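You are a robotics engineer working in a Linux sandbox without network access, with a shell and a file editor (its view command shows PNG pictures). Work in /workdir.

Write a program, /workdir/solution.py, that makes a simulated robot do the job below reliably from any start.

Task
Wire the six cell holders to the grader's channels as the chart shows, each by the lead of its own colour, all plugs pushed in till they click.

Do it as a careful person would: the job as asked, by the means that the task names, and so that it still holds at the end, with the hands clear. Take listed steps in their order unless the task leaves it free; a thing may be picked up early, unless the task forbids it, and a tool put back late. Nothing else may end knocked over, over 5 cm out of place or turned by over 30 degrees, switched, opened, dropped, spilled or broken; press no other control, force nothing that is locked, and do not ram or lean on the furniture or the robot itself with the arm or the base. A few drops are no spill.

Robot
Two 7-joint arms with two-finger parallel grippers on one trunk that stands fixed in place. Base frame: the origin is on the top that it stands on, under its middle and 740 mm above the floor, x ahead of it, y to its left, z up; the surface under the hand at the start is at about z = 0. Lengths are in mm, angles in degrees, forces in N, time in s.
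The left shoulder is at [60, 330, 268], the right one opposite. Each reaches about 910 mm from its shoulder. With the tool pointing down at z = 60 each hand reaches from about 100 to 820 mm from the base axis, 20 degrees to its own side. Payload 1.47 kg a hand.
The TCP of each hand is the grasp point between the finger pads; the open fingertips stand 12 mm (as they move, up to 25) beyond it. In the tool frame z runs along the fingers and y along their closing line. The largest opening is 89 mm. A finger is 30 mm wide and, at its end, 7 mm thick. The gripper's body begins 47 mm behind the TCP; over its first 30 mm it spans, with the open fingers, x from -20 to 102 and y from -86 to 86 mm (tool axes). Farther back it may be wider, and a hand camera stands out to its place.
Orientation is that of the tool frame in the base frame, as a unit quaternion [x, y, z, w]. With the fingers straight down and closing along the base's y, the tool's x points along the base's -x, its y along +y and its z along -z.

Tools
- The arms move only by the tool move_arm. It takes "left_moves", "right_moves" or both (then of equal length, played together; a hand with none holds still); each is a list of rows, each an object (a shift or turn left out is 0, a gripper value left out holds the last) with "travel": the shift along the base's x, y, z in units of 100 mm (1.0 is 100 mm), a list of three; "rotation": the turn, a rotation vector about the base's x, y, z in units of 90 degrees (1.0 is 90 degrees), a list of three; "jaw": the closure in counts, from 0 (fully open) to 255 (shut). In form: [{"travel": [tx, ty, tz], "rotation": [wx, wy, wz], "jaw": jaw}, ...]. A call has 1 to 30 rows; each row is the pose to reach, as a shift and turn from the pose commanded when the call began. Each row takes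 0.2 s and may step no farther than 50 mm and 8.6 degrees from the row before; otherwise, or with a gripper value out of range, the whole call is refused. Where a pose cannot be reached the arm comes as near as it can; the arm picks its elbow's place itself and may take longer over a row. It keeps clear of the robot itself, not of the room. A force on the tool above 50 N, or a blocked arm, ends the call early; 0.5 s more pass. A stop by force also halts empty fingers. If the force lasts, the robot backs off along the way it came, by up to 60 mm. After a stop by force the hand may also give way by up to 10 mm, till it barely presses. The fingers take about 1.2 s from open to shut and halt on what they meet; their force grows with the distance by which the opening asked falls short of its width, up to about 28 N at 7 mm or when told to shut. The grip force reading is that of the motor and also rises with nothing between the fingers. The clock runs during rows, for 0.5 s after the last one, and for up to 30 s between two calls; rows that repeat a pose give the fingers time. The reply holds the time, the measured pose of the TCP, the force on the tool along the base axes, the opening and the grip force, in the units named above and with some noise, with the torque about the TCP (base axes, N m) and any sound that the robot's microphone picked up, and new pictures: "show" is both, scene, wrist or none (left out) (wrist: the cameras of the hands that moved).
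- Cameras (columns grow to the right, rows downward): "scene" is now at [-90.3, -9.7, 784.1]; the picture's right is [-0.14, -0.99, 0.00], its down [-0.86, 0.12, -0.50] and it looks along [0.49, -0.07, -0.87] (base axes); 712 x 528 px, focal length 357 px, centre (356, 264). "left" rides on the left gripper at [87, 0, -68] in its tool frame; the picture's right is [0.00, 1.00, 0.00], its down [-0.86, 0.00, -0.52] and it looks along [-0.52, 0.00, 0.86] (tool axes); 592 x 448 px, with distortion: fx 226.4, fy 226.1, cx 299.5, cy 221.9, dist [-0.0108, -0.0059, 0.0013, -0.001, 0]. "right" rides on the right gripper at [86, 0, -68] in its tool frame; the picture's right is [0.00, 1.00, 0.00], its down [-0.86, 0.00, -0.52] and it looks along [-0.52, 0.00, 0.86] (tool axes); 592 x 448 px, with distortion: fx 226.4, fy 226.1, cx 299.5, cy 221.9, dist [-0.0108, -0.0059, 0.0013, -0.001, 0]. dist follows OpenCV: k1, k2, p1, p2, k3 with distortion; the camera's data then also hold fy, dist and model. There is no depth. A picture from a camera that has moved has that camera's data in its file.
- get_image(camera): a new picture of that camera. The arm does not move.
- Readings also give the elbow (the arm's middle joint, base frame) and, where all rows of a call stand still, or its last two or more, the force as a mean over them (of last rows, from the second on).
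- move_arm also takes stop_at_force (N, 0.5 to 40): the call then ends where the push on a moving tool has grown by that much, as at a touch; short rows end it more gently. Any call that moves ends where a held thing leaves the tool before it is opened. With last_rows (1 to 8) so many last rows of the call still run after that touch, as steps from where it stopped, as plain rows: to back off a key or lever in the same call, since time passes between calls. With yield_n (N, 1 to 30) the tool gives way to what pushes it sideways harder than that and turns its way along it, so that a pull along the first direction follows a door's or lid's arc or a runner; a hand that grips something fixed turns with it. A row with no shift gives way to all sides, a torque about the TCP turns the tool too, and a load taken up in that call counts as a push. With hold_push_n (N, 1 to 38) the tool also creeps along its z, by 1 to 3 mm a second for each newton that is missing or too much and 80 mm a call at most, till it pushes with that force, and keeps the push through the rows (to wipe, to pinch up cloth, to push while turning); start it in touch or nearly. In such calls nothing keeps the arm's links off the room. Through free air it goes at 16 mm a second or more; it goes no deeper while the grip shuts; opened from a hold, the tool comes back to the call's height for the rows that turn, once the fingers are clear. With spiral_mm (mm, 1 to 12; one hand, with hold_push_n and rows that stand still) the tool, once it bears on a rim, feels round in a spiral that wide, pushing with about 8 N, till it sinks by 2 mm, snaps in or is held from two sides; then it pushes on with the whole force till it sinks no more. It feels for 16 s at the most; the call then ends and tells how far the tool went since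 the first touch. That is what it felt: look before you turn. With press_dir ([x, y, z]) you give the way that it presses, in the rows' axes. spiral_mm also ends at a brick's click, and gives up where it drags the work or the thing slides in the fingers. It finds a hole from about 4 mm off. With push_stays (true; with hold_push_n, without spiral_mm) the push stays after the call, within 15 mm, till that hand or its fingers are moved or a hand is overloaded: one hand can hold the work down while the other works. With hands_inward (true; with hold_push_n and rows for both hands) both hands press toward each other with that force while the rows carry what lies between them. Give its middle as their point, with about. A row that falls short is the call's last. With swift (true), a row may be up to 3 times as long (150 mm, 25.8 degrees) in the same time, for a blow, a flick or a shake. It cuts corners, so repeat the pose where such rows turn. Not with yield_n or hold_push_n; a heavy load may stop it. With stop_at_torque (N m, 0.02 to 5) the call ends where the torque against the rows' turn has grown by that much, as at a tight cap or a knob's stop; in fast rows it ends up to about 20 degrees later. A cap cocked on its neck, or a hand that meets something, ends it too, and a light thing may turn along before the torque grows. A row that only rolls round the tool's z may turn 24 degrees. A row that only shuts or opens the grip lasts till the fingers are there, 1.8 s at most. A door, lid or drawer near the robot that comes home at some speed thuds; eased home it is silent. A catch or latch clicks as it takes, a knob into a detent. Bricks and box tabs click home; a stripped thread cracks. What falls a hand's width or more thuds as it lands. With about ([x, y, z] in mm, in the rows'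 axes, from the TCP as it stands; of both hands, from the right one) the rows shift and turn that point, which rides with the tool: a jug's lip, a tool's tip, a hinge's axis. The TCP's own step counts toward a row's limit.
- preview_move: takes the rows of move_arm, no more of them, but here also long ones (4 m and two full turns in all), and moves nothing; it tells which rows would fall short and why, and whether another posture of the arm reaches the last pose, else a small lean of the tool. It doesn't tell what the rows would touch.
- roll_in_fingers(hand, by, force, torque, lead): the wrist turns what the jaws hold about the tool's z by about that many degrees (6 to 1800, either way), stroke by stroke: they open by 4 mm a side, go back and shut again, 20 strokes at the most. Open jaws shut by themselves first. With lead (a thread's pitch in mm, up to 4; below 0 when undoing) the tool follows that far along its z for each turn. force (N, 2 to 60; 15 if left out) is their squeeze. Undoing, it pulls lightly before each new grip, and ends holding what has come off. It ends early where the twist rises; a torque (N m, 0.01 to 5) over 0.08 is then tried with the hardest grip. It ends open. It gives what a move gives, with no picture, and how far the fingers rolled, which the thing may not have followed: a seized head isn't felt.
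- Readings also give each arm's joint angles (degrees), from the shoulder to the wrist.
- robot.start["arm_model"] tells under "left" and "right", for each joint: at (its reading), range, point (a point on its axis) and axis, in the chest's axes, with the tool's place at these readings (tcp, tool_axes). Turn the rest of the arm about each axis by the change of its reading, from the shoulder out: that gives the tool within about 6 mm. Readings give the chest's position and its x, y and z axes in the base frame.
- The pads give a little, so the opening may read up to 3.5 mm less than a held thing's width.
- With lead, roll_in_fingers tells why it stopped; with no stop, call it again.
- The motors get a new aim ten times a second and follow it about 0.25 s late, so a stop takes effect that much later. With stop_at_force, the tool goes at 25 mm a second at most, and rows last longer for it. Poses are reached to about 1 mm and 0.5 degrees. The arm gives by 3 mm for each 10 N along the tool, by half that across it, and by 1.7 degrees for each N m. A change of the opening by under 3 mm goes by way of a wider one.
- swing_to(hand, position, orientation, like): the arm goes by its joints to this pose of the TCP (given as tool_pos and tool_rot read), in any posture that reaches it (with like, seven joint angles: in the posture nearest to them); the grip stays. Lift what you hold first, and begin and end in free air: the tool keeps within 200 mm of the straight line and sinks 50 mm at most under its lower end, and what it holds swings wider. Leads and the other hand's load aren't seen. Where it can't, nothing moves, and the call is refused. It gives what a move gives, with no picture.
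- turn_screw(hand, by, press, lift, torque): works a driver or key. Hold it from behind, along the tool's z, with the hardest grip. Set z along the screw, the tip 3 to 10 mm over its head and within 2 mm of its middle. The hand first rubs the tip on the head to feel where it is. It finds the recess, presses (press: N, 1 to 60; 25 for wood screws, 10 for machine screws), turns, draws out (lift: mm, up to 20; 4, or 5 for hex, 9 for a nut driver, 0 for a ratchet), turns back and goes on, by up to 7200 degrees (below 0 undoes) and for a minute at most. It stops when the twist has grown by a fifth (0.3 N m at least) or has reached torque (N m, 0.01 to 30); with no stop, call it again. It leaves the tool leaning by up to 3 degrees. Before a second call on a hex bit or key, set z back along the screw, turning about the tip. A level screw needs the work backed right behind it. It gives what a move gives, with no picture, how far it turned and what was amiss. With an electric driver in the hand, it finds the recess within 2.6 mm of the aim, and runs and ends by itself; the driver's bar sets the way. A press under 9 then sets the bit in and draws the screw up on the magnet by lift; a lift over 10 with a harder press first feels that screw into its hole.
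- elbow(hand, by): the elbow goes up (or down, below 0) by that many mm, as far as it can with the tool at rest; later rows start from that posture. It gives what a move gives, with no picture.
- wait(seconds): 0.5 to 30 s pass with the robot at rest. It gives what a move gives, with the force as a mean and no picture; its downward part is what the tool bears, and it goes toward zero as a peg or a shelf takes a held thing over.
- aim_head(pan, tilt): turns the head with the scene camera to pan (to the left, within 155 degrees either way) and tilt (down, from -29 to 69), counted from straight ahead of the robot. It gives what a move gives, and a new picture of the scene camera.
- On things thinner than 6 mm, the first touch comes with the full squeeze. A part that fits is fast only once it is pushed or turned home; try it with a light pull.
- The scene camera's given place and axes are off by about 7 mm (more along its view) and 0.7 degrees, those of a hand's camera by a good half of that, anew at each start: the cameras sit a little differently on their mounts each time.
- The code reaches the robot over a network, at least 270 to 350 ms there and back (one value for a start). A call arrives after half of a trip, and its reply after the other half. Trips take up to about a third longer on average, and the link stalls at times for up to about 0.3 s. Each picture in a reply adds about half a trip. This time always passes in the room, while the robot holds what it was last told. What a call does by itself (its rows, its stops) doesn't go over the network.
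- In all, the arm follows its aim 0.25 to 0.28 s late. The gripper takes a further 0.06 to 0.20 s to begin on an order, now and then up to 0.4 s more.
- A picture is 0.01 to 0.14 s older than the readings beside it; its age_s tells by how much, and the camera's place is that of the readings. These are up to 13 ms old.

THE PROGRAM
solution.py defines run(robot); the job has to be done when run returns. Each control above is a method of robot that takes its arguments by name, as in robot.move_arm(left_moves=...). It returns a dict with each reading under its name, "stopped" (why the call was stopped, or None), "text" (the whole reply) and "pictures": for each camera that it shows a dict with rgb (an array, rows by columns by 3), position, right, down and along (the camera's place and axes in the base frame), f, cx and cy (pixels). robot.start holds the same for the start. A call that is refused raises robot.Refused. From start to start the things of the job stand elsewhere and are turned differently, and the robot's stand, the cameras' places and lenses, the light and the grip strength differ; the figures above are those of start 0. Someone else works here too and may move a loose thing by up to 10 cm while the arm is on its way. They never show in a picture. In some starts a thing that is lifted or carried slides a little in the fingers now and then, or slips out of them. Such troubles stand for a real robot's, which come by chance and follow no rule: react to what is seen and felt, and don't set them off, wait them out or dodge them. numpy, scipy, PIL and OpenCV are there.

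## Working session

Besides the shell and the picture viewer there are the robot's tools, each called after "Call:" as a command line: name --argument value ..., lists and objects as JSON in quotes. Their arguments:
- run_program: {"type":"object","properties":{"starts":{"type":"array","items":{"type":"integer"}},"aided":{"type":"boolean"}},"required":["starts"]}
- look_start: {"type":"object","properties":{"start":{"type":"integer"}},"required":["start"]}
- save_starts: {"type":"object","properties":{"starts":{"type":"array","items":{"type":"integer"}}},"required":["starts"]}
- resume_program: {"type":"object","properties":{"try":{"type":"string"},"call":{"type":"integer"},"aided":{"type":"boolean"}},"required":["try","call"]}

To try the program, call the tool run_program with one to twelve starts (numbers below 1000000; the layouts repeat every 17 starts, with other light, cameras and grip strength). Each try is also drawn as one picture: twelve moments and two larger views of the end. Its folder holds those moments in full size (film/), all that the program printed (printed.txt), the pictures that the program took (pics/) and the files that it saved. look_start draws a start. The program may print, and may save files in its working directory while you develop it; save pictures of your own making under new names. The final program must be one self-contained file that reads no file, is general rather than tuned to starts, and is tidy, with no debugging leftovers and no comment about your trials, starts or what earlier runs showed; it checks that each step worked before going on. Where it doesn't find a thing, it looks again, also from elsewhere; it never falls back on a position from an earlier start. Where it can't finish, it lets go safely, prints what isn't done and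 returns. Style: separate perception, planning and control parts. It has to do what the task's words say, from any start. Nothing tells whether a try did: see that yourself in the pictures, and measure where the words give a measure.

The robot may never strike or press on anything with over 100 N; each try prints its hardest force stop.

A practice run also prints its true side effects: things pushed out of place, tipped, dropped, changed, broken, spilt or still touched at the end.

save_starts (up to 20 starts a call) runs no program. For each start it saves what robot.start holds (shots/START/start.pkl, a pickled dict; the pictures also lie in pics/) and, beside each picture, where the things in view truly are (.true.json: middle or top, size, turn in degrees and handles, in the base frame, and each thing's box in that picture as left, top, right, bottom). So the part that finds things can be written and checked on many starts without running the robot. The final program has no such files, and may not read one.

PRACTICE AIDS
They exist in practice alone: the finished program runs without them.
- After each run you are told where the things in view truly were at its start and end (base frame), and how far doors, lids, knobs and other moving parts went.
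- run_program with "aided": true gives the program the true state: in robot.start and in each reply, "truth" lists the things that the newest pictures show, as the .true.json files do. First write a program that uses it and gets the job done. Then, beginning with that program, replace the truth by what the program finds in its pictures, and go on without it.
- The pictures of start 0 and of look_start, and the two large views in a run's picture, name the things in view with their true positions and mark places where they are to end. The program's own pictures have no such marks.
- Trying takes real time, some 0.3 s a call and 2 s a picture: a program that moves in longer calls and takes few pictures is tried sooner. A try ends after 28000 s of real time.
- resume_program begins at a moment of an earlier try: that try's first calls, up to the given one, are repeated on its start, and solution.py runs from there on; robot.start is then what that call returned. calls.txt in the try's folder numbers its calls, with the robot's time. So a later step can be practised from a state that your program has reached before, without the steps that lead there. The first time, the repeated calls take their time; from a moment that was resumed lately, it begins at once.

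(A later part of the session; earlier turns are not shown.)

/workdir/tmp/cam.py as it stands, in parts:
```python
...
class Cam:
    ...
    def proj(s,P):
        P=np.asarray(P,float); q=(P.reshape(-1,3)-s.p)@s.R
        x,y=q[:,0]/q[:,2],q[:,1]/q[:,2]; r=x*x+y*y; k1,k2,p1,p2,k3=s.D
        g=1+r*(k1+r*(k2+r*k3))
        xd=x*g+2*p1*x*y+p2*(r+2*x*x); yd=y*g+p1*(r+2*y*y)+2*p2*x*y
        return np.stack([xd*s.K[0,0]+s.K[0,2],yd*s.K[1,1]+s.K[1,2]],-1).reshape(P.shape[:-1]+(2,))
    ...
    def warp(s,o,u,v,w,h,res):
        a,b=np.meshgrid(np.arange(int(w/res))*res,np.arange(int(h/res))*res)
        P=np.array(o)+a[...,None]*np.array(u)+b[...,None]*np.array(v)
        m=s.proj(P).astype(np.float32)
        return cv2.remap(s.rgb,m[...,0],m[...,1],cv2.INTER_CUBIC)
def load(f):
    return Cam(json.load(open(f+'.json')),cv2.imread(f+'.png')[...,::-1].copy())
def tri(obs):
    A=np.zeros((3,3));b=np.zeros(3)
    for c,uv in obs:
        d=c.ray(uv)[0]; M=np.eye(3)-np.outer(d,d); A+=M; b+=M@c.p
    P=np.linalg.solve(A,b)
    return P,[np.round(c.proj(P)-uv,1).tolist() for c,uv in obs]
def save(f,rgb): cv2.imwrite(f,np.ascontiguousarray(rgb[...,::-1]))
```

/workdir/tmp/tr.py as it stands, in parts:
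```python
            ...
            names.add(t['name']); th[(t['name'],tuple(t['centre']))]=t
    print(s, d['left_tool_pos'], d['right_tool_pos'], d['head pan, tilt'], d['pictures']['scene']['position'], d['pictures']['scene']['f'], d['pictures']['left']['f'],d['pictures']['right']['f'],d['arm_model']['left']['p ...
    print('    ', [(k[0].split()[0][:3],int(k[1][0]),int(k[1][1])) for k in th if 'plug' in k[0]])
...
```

View /workdir/tmp/a.png

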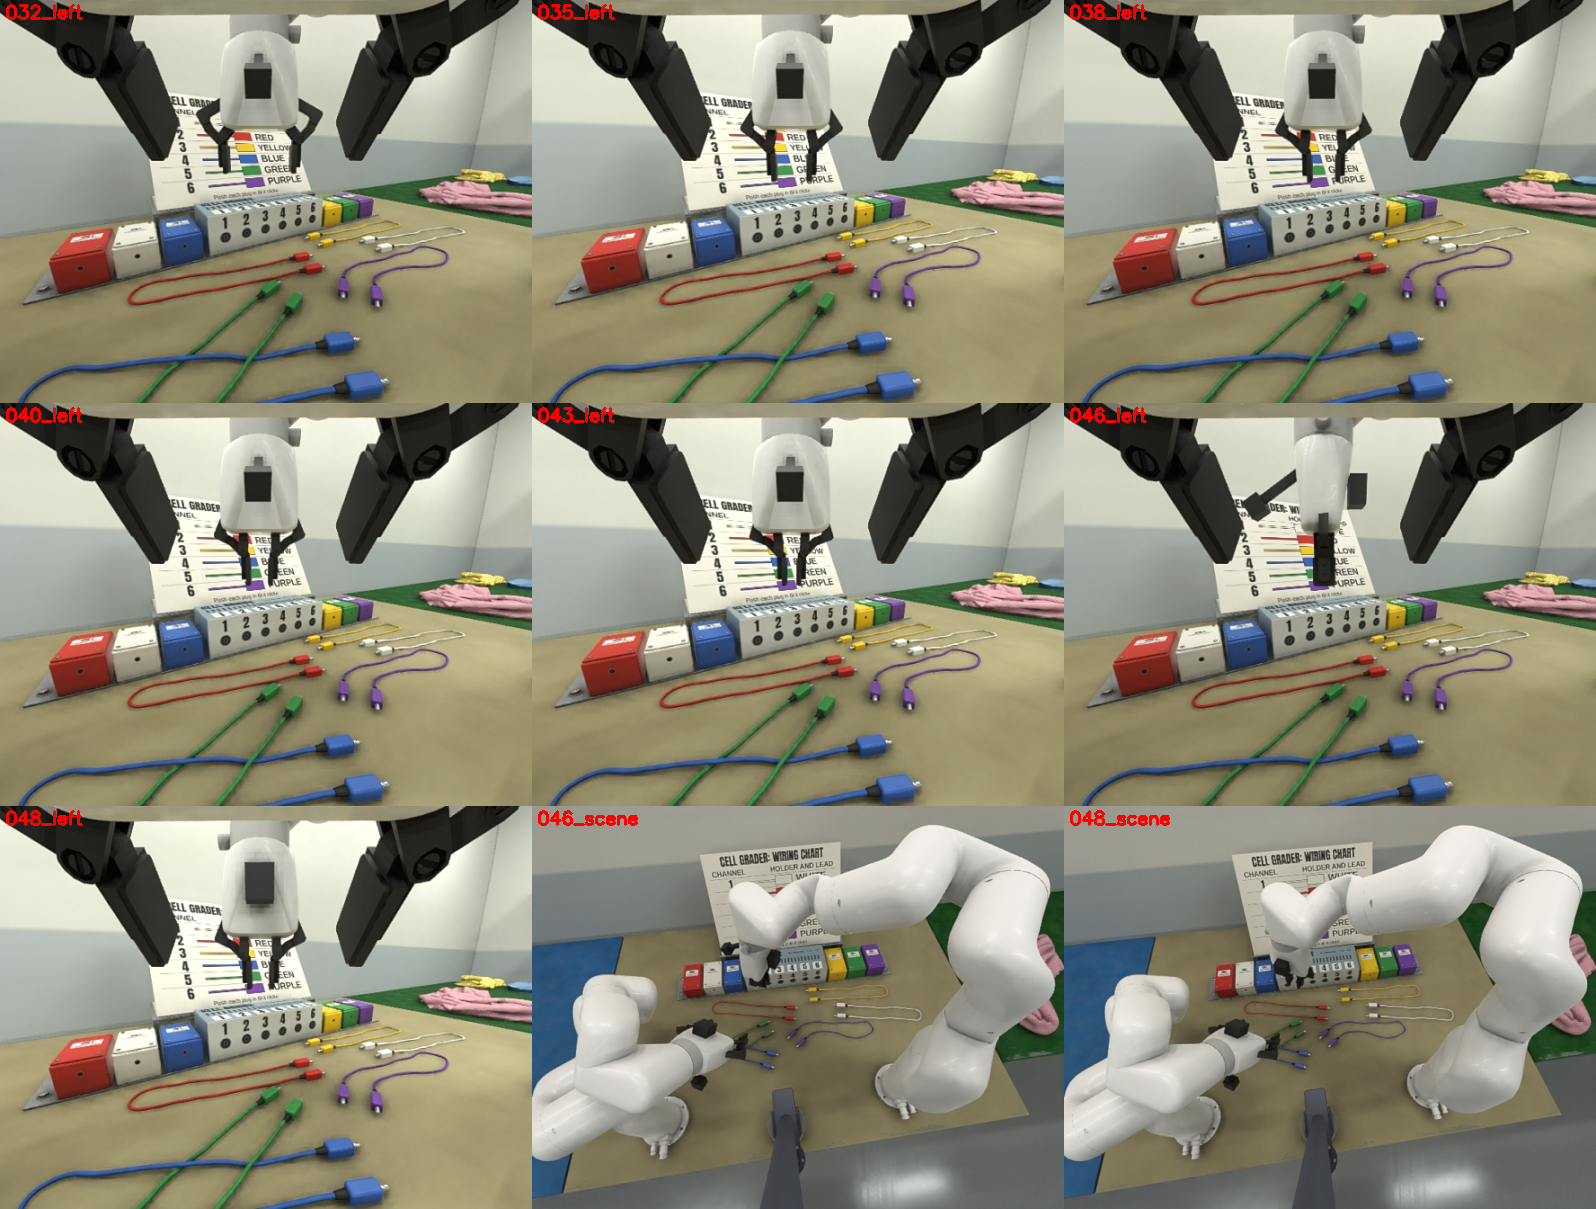

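```bash
cd /workdir; cat > tmp/t5.py <<'E'
import sys; sys.path.insert(0,'tmp')
from cam import *
import copy,pickle
from scipy.spatial.transform import Rotation as Rot
def corr(c,x):
    d=copy.copy(c); d.p=c.p+c.R@x[:3]; d.R=c.R@Rot.from_rotvec(x[3:6]/100).as_matrix(); return d
x=np.array([-2.65,-1.62,4.57,-1.16,-0.17,0.15])
L=[r for r in pickle.load(open('runs/007_start0/log.pkl','rb')) if r['pictures']]
ims=[]
for i in (1,2,3,4,5,6):
    r=L[i]; c=corr(Cam(r['pictures']['left']),x)
    p=np.array(r['right_tool_pos']); R=Rot.from_quat(r['right_tool_rot']).as_matrix()
    u=-R[:,1] if i!=5 else -R[:,0]
    im=c.warp(p-u*125-R[:,2]*190,u,R[:,2],250.1,230.1,0.5).copy()
    im=(255*(im/255)**0.7).astype(np.uint8)
    for k in range(10,500,40): im[::3,k]=(255,0,0) if k==250 else (0,200,255)
    for k in range(20,460,40): im[k,::3]=(255,0,0) if k==380 else (0,200,255)
    cv2.putText(im,str(r['right_width']),(5,20),0,0.7,(255,0,0),2)
    ims.append(im)
save('tmp/a.png',np.vstack([np.hstack(ims[:3]),np.hstack(ims[3:])]))
E
python3 tmp/t5.py
```

```text
(no output)
```

View /workdir/tmp/a.png

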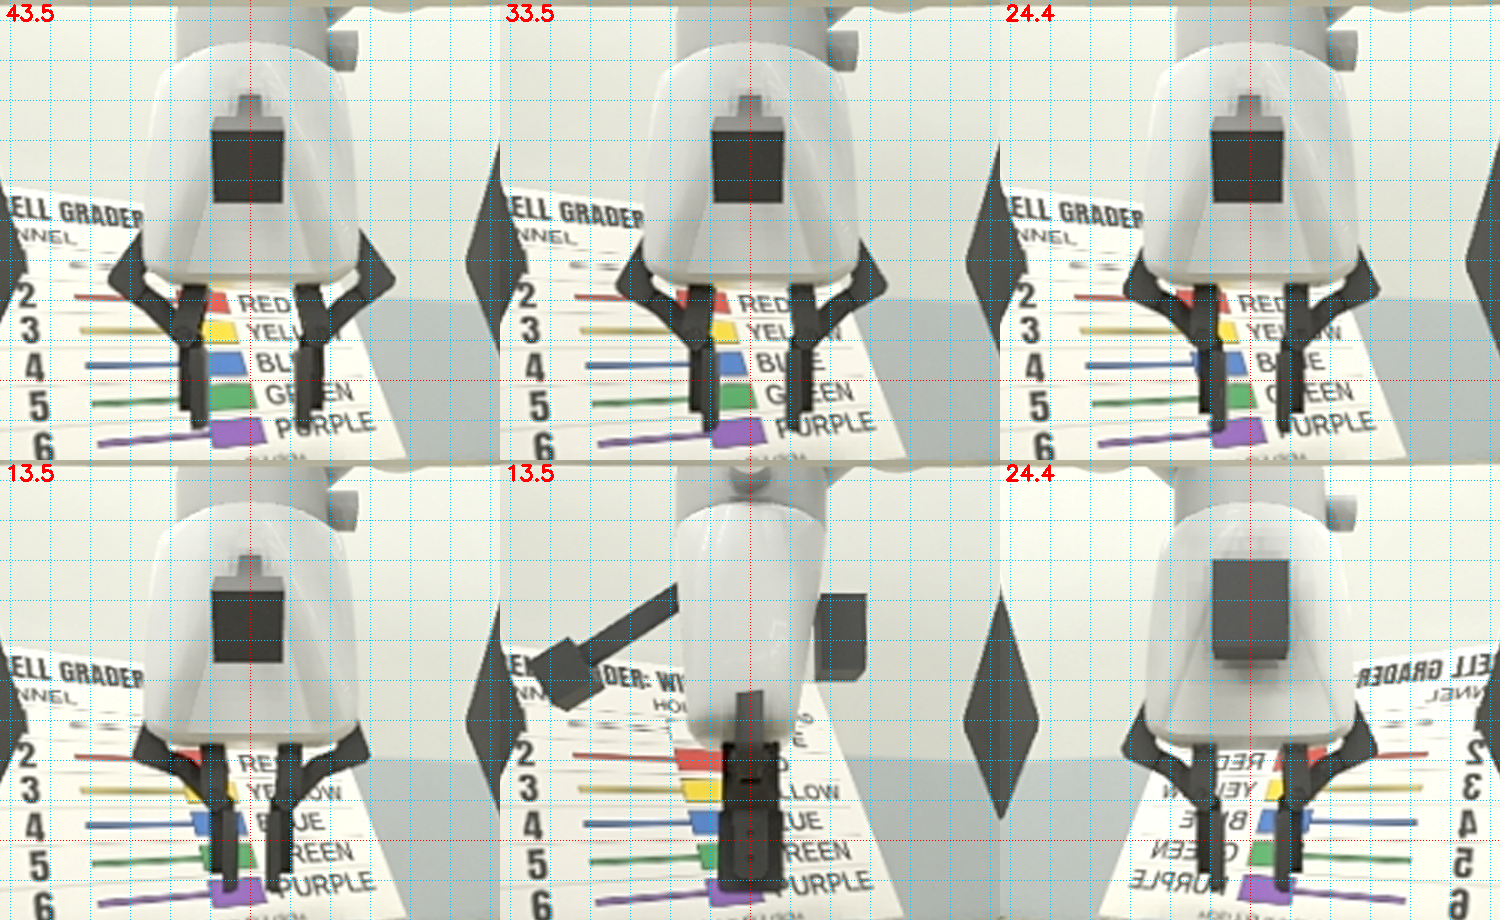

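```bash
cd /workdir; cat > tmp/t6.py <<'E'
import sys; sys.path.insert(0,'tmp')
from cam import *
import copy,pickle
from scipy.spatial.transform import Rotation as Rot
def corr(c,x):
    d=copy.copy(c); d.p=c.p+c.R@x[:3]; d.R=c.R@Rot.from_rotvec(x[3:6]/100).as_matrix(); return d
x=np.array([-2.65,-1.62,4.57,-1.16,-0.17,0.15])
P='runs/003_start0/pics/'
C={i:corr(load(P+'%03d_left'%i),x) for i in (2,3,4,5,7,8,9,10,11,12,14,15,16)}
def grid(im,res,step=10):
    im=im.copy()
    for k in range(0,im.shape[1],int(step/res)): im[::4,k]=(255,0,255)
    for k in range(0,im.shape[0],int(step/res)): im[k,::4]=(255,0,255)
    return im
a=grid(C[10].warp([445.2,-55.5+250,100],[0,-1,0],[0,0,-1],400.1,110.1,0.25),0.25)
b=grid(C[2].warp([560,-55.5+380,58],[0,-1,0],[-1,0,0],400.1,130.1,0.25),0.25)
c=grid(C[16].warp([560,-55.5+180,82],[0,-1,0],[-1,0,0],400.1,130.1,0.25),0.25)
d=grid(C[9].warp([470,-55.5+420,3],[0,-1,0],[-1,0,0],400.1,50.1,0.25),0.25)
save('tmp/a.png',np.vstack([a,b,c,d]))
E
python3 tmp/t6.py
cat > tmp/t7.py <<'E'
import sys; sys.path.insert(0,'tmp')
from cam import *
import pickle
np.set_printoptions(precision=2,suppress=True,linewidth=200)
for s in range(17):
    d=pickle.load(open(f'shots/{s}/start.pkl','rb'))
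    for n in ('scene','left','right'):
        c=Cam(d['pictures'][n])
        w=c.warp([400,300,0],[0,-1,0],[-1,0,0],600,200,4).reshape(-1,3); w=w[w.sum(1)>100]
        t=np.median(w,0)
        out={}
        for th in json.load(open(f'shots/{s}/pics/000_{n}.true.json'))['things']:
            if 'plug' in th['name']:
                b=th['box']; 
                if b[0]<0 or b[1]<0 or b[2]>590: continue
                px=c.rgb[b[1]:b[3]+1,b[0]:b[2]+1].astype(float)
                px=cv2.blur(px,(3,3)).reshape(-1,3)
                k=th['name'].split()[0]
                sc={'red':px[:,0]-px[:,1],'white':px.min(1),'blue':px[:,2]-px[:,0],'yellow':px[:,0]-px[:,2],'green':px[:,1]-px[:,0]}[k]
                out[k]=px[sc.argmax()]
        print(s,n[0],t,' '.join(k[0]+str(np.round(out[k]).astype(int)) for k in sorted(out)))
E
python3 tmp/t7.py
```

```text
0 s [126. 116.  87.] b[ 74 104 166] g[ 69 130  73] r[176  58  49] w[195 191 176] y[204 168  49]
0 l [161. 152. 112.] b[ 88 130 207] g[ 97 175 104] r[221  83  73] w[249 247 227] y[255 217  56]
0 r [149. 139. 102.] b[ 81 118 187] g[ 89 158  92] r[209  81  71] w[225 222 203] y[244 204  62]
1 s [142. 133.  98.] b[ 76 106 168] g[ 77 140  79] r[175  60  47] w[250 249 234] y[226 190  60]
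1 l [169. 161. 121.] b[ 88 133 220] g[ 93 176 104] r[226  83  74] w[255 255 255] y[254 215  58]Traceback (most recent call last):
  File "/workdir/tmp/t7.py", line 14, in <module>
    b=th['box'];
      ~~^^^^^^^
KeyError: 'box'
```

View /workdir/tmp/a.png

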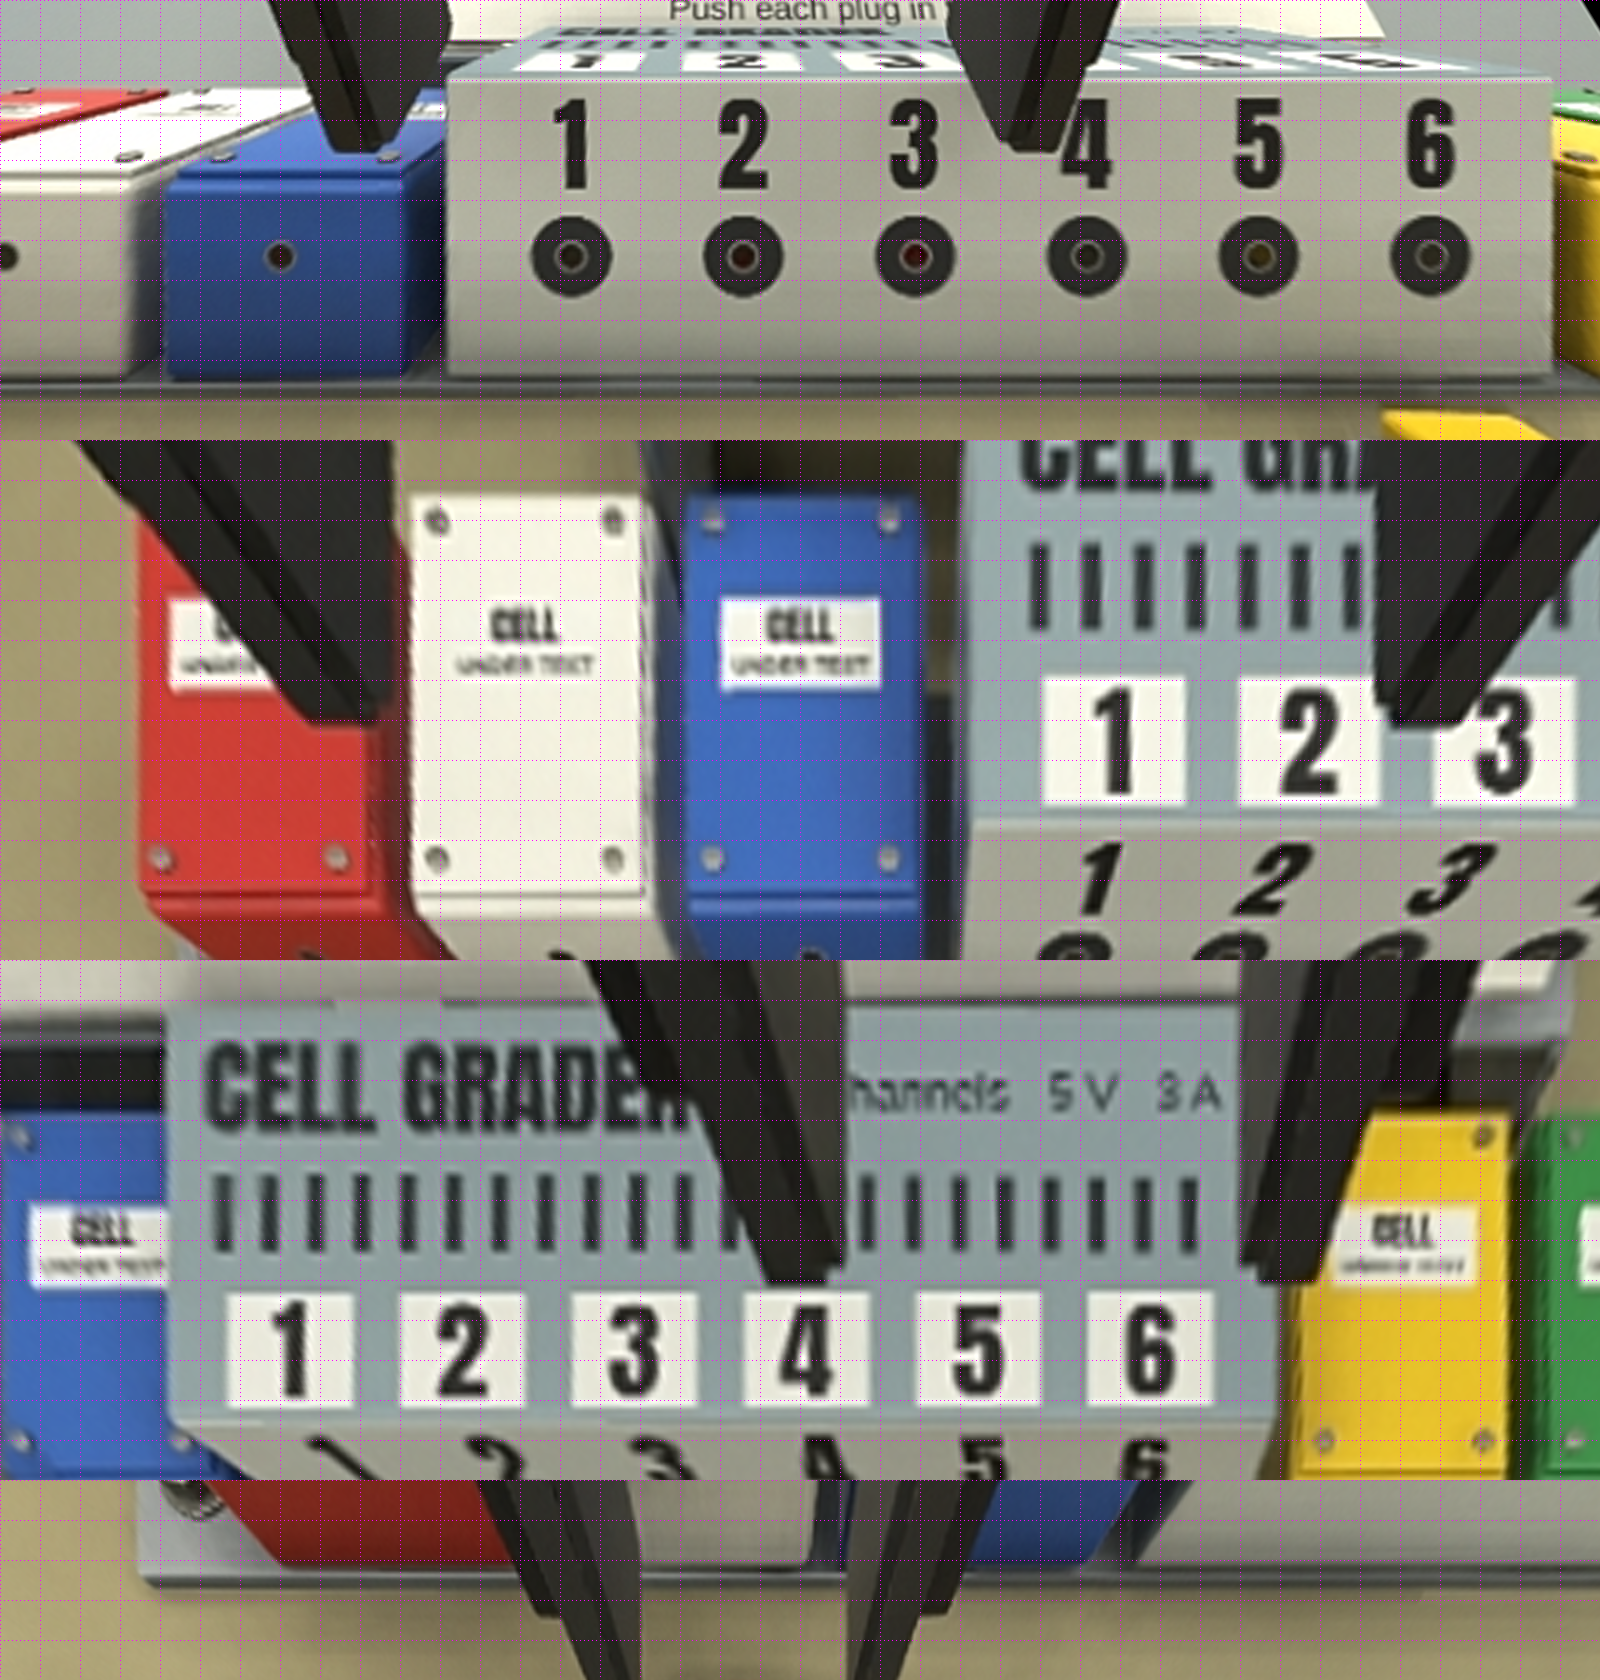

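```bash
cd /workdir; sed -i "s/if 'plug' in th\['name'\]:/if 'plug' in th['name'] and 'box' in th:/" tmp/t7.py; python3 tmp/t7.py
```

```text
0 s [126. 116.  87.] b[ 74 104 166] g[ 69 130  73] r[176  58  49] w[195 191 176] y[204 168  49]
0 l [161. 152. 112.] b[ 88 130 207] g[ 97 175 104] r[221  83  73] w[249 247 227] y[255 217  56]
0 r [149. 139. 102.] b[ 81 118 187] g[ 89 158  92] r[209  81  71] w[225 222 203] y[244 204  62]
1 s [142. 133.  98.] b[ 76 106 168] g[ 77 140  79] r[175  60  47] w[250 249 234] y[226 190  60]
1 l [169. 161. 121.] b[ 88 133 220] g[ 93 176 104] r[226  83  74] w[255 255 255] y[254 215  58]
1 r [161. 154. 114.] g[101 178 108] r[222  89  79] w[255 255 244] y[247 212  66]
2 s [118. 113.  93.] b[ 61  90 160] g[ 56 103  65] r[156  58  53] w[203 205 204] y[193 165  59]
2 l [142. 138. 115.] b[ 72 110 198] g[ 77 148  97] r[184  67  66] w[226 230 233] y[227 195  61]
2 r [148. 142. 115.] b[ 79 115 199] g[ 85 151 100] r[199  73  70] w[237 237 236] y[244 208  68]
3 s [150. 150. 122.] b[ 83 122 209] g[ 80 158  98] r[183  72  65] w[252 253 253] y[243 220  88]
3 l [119. 117.  93.] b[ 62  96 169] g[ 67 131  83] r[159  57  54] w[201 207 206] y[190 164  55]
3 r [118. 114.  89.] g[ 65 129  79] r[159  58  56] w[202 205 199] y[192 162  49]
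4 s [120. 112.  87.] b[ 68  93 154] g[ 63 121  73] r[163  57  51] w[204 203 195] y[196 165  51]
4 l [122. 114.  91.] g[ 68 131  82] r[182  71  70] w[208 210 207] y[197 165  56]
4 r [129. 119.  93.] g[ 81 143  90] r[188  71  67] w[215 213 205] y[204 168  48]
5 s [127. 125.  95.] b[ 70 107 177] g[ 67 138  78] r[170  61  54] w[233 240 229] y[231 200  57]
5 l [151. 161. 127.] b[ 88 140 230] g[ 94 184 119] r[201  82  75] w[246 255 255] y[254 241  86]
5 r [149. 137. 101.] b[ 74 111 186] g[ 74 150  81] r[191  62  54] w[244 238 220] y[243 199  55]
6 s [114. 115.  96.] b[ 68 100 175] g[ 60 127  80] r[149  54  50] w[188 198 201] y[196 174  59]
6 l [133. 133. 111.] b[ 78 118 205] g[ 82 155 104] r[182  73  72] w[217 225 229] y[222 197  67]
6 r [130. 133. 113.] b[ 71 115 209] g[ 68 150  96] r[180  72  74] w[206 220 228] y[218 197  68]
7 s [100.  95.  72.] b[ 59  84 143] g[ 53 110  61] r[155  57  52] w[217 216 207] y[198 166  50]
7 l [102.  98.  76.] b[ 56  86 151] g[ 62 121  74] r[164  64  61] w[214 216 211] y[202 170  53]
7 r [106. 107.  87.] g[ 57 121  76] r[163  63  62] w[207 218 220] y[197 173  54]
8 s [119. 115.  90.] b[ 58  87 149] g[ 66 128  78] r[154  56  50] w[188 192 186] y[185 158  44]
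8 l [139. 134. 105.] b[ 66 106 183] g[ 84 158 100] r[187  65  60] w[208 214 207] y[210 181  52]
8 r [130. 129. 102.] b[ 71 107 176] g[ 89 152 101] r[172  68  63] w[193 202 196] y[196 171  56]
9 s [128. 119.  94.] b[ 71  98 165] g[ 70 128  76] r[163  60  53] w[214 211 205] y[207 172  59]
9 l [151. 138. 105.] g[ 90 157  96] r[210  79  71] y[244 204  71]
9 r [152. 146. 113.] b[ 80 120 201] g[ 79 158  94] r[206  75  68] w[238 240 234] y[247 213  66]
10 s [126. 119.  91.] b[ 64  96 163] g[ 67 130  74] r[147  52  44] w[210 212 200] y[205 172  47]
10 l [149. 143. 107.] b[ 73 117 196] g[ 78 160  91] r[198  69  61] w[245 247 234] y[233 198  51]
10 r [144. 138. 101.] b[ 83 122 189] g[ 83 155  91] r[187  66  57] w[237 238 222] y[231 198  56]
11 s [123. 120.  95.] b[ 73 103 175] g[ 66 133  79] r[164  60  54] w[207 211 206] y[225 193  62]
11 l [116. 115.  92.] g[ 74 135  90] r[159  67  66] w[186 194 193] y[206 183  75]
11 r [138. 137. 109.] b[ 68 109 194] g[ 76 155  95] r[186  73  68] w[212 220 216] y[237 206  70]
12 s [124. 123.  96.] b[ 70 106 178] g[ 67 130  77] r[162  60  53] w[218 226 220] y[181 157  46]
12 l [123. 125.  98.] g[ 65 137  84] r[170  67  64] w[196 210 205] y[195 174  54]
12 r [147. 147. 115.] g[ 79 160 100] r[203  86  82] w[230 243 237] y[234 207  69]
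13 s [123. 114.  87.] b[ 66  95 161] g[ 69 127  75] r[159  55  48] w[199 196 184] y[184 150  40]
13 l [137. 124.  92.] b[ 79 108 172] g[ 77 139  80] r[183  60  52] w[219 211 194] y[203 163  49]
13 r [136. 117.  85.] g[ 76 134  76] r[177  56  50] w[218 200 184] y[205 157  41]
14 s [117. 111.  87.] b[ 67  94 156] g[ 53 108  62] r[149  55  49] w[199 202 196] y[190 161  50]
14 l [156. 144. 113.] g[ 88 159  99] r[221  92  87] y[255 216  80]
14 r [141. 129.  98.] b[ 81 113 184] g[ 70 132  76] r[188  63  57] w[230 223 212] y[228 186  57]
15 s [100. 102.  83.] b[ 58  89 157] g[ 56 117  72] r[135  49  45] w[171 180 179] y[168 148  44]
15 l [126. 124. 100.] b[ 72 107 186] g[ 68 138  86] r[177  63  59] w[213 220 219] y[214 184  59]
15 r [115. 121. 101.] b[ 61 102 186] g[ 63 139  88] r[162  63  64] w[196 214 220] y[198 181  58]
16 s [94. 92. 73.] b[ 49  72 123] g[50 98 58] r[122  44  40] w[171 176 171] y[142 121  35]
16 l [104. 100.  78.] b[ 51  81 144] g[ 58 114  69] r[141  50  46] w[175 177 172] y[168 143  39]
16 r [125. 119.  93.] b[ 69 101 172] g[ 68 133  80] r[170  58  54] w[206 207 200] y[201 169  49]
```

Call:
save_starts --starts '[17,18,19,20,21,22,23,24,25,26,27,28,29,30,31,32,33]'

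```text
shots/17: start.pkl, pics/000_scene.true.json, pics/000_right.true.json, pics/000_left.true.json
shots/18: start.pkl, pics/000_scene.true.json, pics/000_right.true.json, pics/000_left.true.json
shots/19: start.pkl, pics/000_scene.true.json, pics/000_right.true.json, pics/000_left.true.json
shots/20: start.pkl, pics/000_scene.true.json, pics/000_right.true.json, pics/000_left.true.json
shots/21: start.pkl, pics/000_scene.true.json, pics/000_right.true.json, pics/000_left.true.json
shots/22: start.pkl, pics/000_scene.true.json, pics/000_right.true.json, pics/000_left.true.json
shots/23: start.pkl, pics/000_scene.true.json, pics/000_right.true.json, pics/000_left.true.json
shots/24: start.pkl, pics/000_scene.true.json, pics/000_right.true.json, pics/000_left.true.json
shots/25: start.pkl, pics/000_scene.true.json, pics/000_right.true.json, pics/000_left.true.json
shots/26: start.pkl, pics/000_scene.true.json, pics/000_right.true.json, pics/000_left.true.json
shots/27: start.pkl, pics/000_scene.true.json, pics/000_right.true.json, pics/000_left.true.json
shots/28: start.pkl, pics/000_scene.true.json, pics/000_right.true.json, pics/000_left.true.json
shots/29: start.pkl, pics/000_scene.true.json, pics/000_right.true.json, pics/000_left.true.json
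shots/30: start.pkl, pics/000_scene.true.json, pics/000_right.true.json, pics/000_left.true.json
shots/31: start.pkl, pics/000_scene.true.json, pics/000_right.true.json, pics/000_left.true.json
shots/32: start.pkl, pics/000_scene.true.json, pics/000_right.true.json, pics/000_left.true.json
shots/33: start.pkl, pics/000_scene.true.json, pics/000_right.true.json, pics/000_left.true.json
```

```bash
cd /workdir; df -h . | tail -1; cat > tmp/t8.py <<'E'
import sys; sys.path.insert(0,'tmp')
from cam import *
import copy,pickle
from scipy.spatial.transform import Rotation as Rot
def corr(c,x):
    d=copy.copy(c); d.p=c.p+c.R@x[:3]; d.R=c.R@Rot.from_rotvec(x[3:6]/100).as_matrix(); return d
x=np.array([-2.65,-1.62,4.57,-1.16,-0.17,0.15])
a=corr(load('runs/003_start0/pics/010_left'),x); b=corr(load('shots/0/pics/000_left'),x); s=load('shots/0/pics/000_scene'); r=load('shots/0/pics/000_right')
def cen(c,col,box):
    im=c.rgb.astype(float); n=im/im.sum(2,keepdims=True)
    m={'blue':n[...,2]>0.47,'green':n[...,1]>0.45,'purple':(n[...,2]>0.42)&(n[...,0]>n[...,1]+.05),'red':n[...,0]>0.55,'yellow':n[...,2]<0.17}[col].astype(np.uint8)
    M=np.zeros_like(m); M[box[1]:box[3],box[0]:box[2]]=1
    m=cv2.morphologyEx(m*M,cv2.MORPH_OPEN,np.ones((6,6)))
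    ys,xs=np.nonzero(m); return c,np.array([xs.mean(),ys.mean()])
for col in ('yellow','blue','green','purple','red'):
    print(col,tri([cen(r,col,(300,255,380,390)),cen(s,col,(310,80,365,180))]), s.proj(np.zeros(3)))
print(np.median(load('runs/003_start0/pics/012_left').rgb[::-1,::-1][290:300,285:295].reshape(-1,3),0),np.median(load('runs/003_start0/pics/012_left').rgb[:200].reshape(-1,3),0))
E
python3 tmp/t8.py
```

```text
/dev/vda        252G  1.6G   80G   2% /
yellow (array([644.33999149, -73.36843   , 204.91560931]), [[0.9, -2.9], [0.6, -2.2]]) [345.13531333 417.54294026]
blue (array([628.34096896, -73.35104987, 154.29711142]), [[0.3, -3.0], [0.2, -2.3]]) [345.13531333 417.54294026]
green (array([611.50946545, -73.60832614, 122.76858884]), [[-0.1, -2.5], [-0.2, -2.0]]) [345.13531333 417.54294026]
purple (array([600.10286949, -73.56375298,  85.31405223]), [[-0.4, -2.4], [-0.5, -1.9]]) [345.13531333 417.54294026]
red (array([650.92397204, -73.7000933 , 223.83078917]), [[1.1, -3.0], [0.7, -2.2]]) [345.13531333 417.54294026]
[116.  81. 149.] [134. 125.  95.]/workdir/tmp/t8.py:10: RuntimeWarning: invalid value encountered in divide
  im=c.rgb.astype(float); n=im/im.sum(2,keepdims=True)
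```

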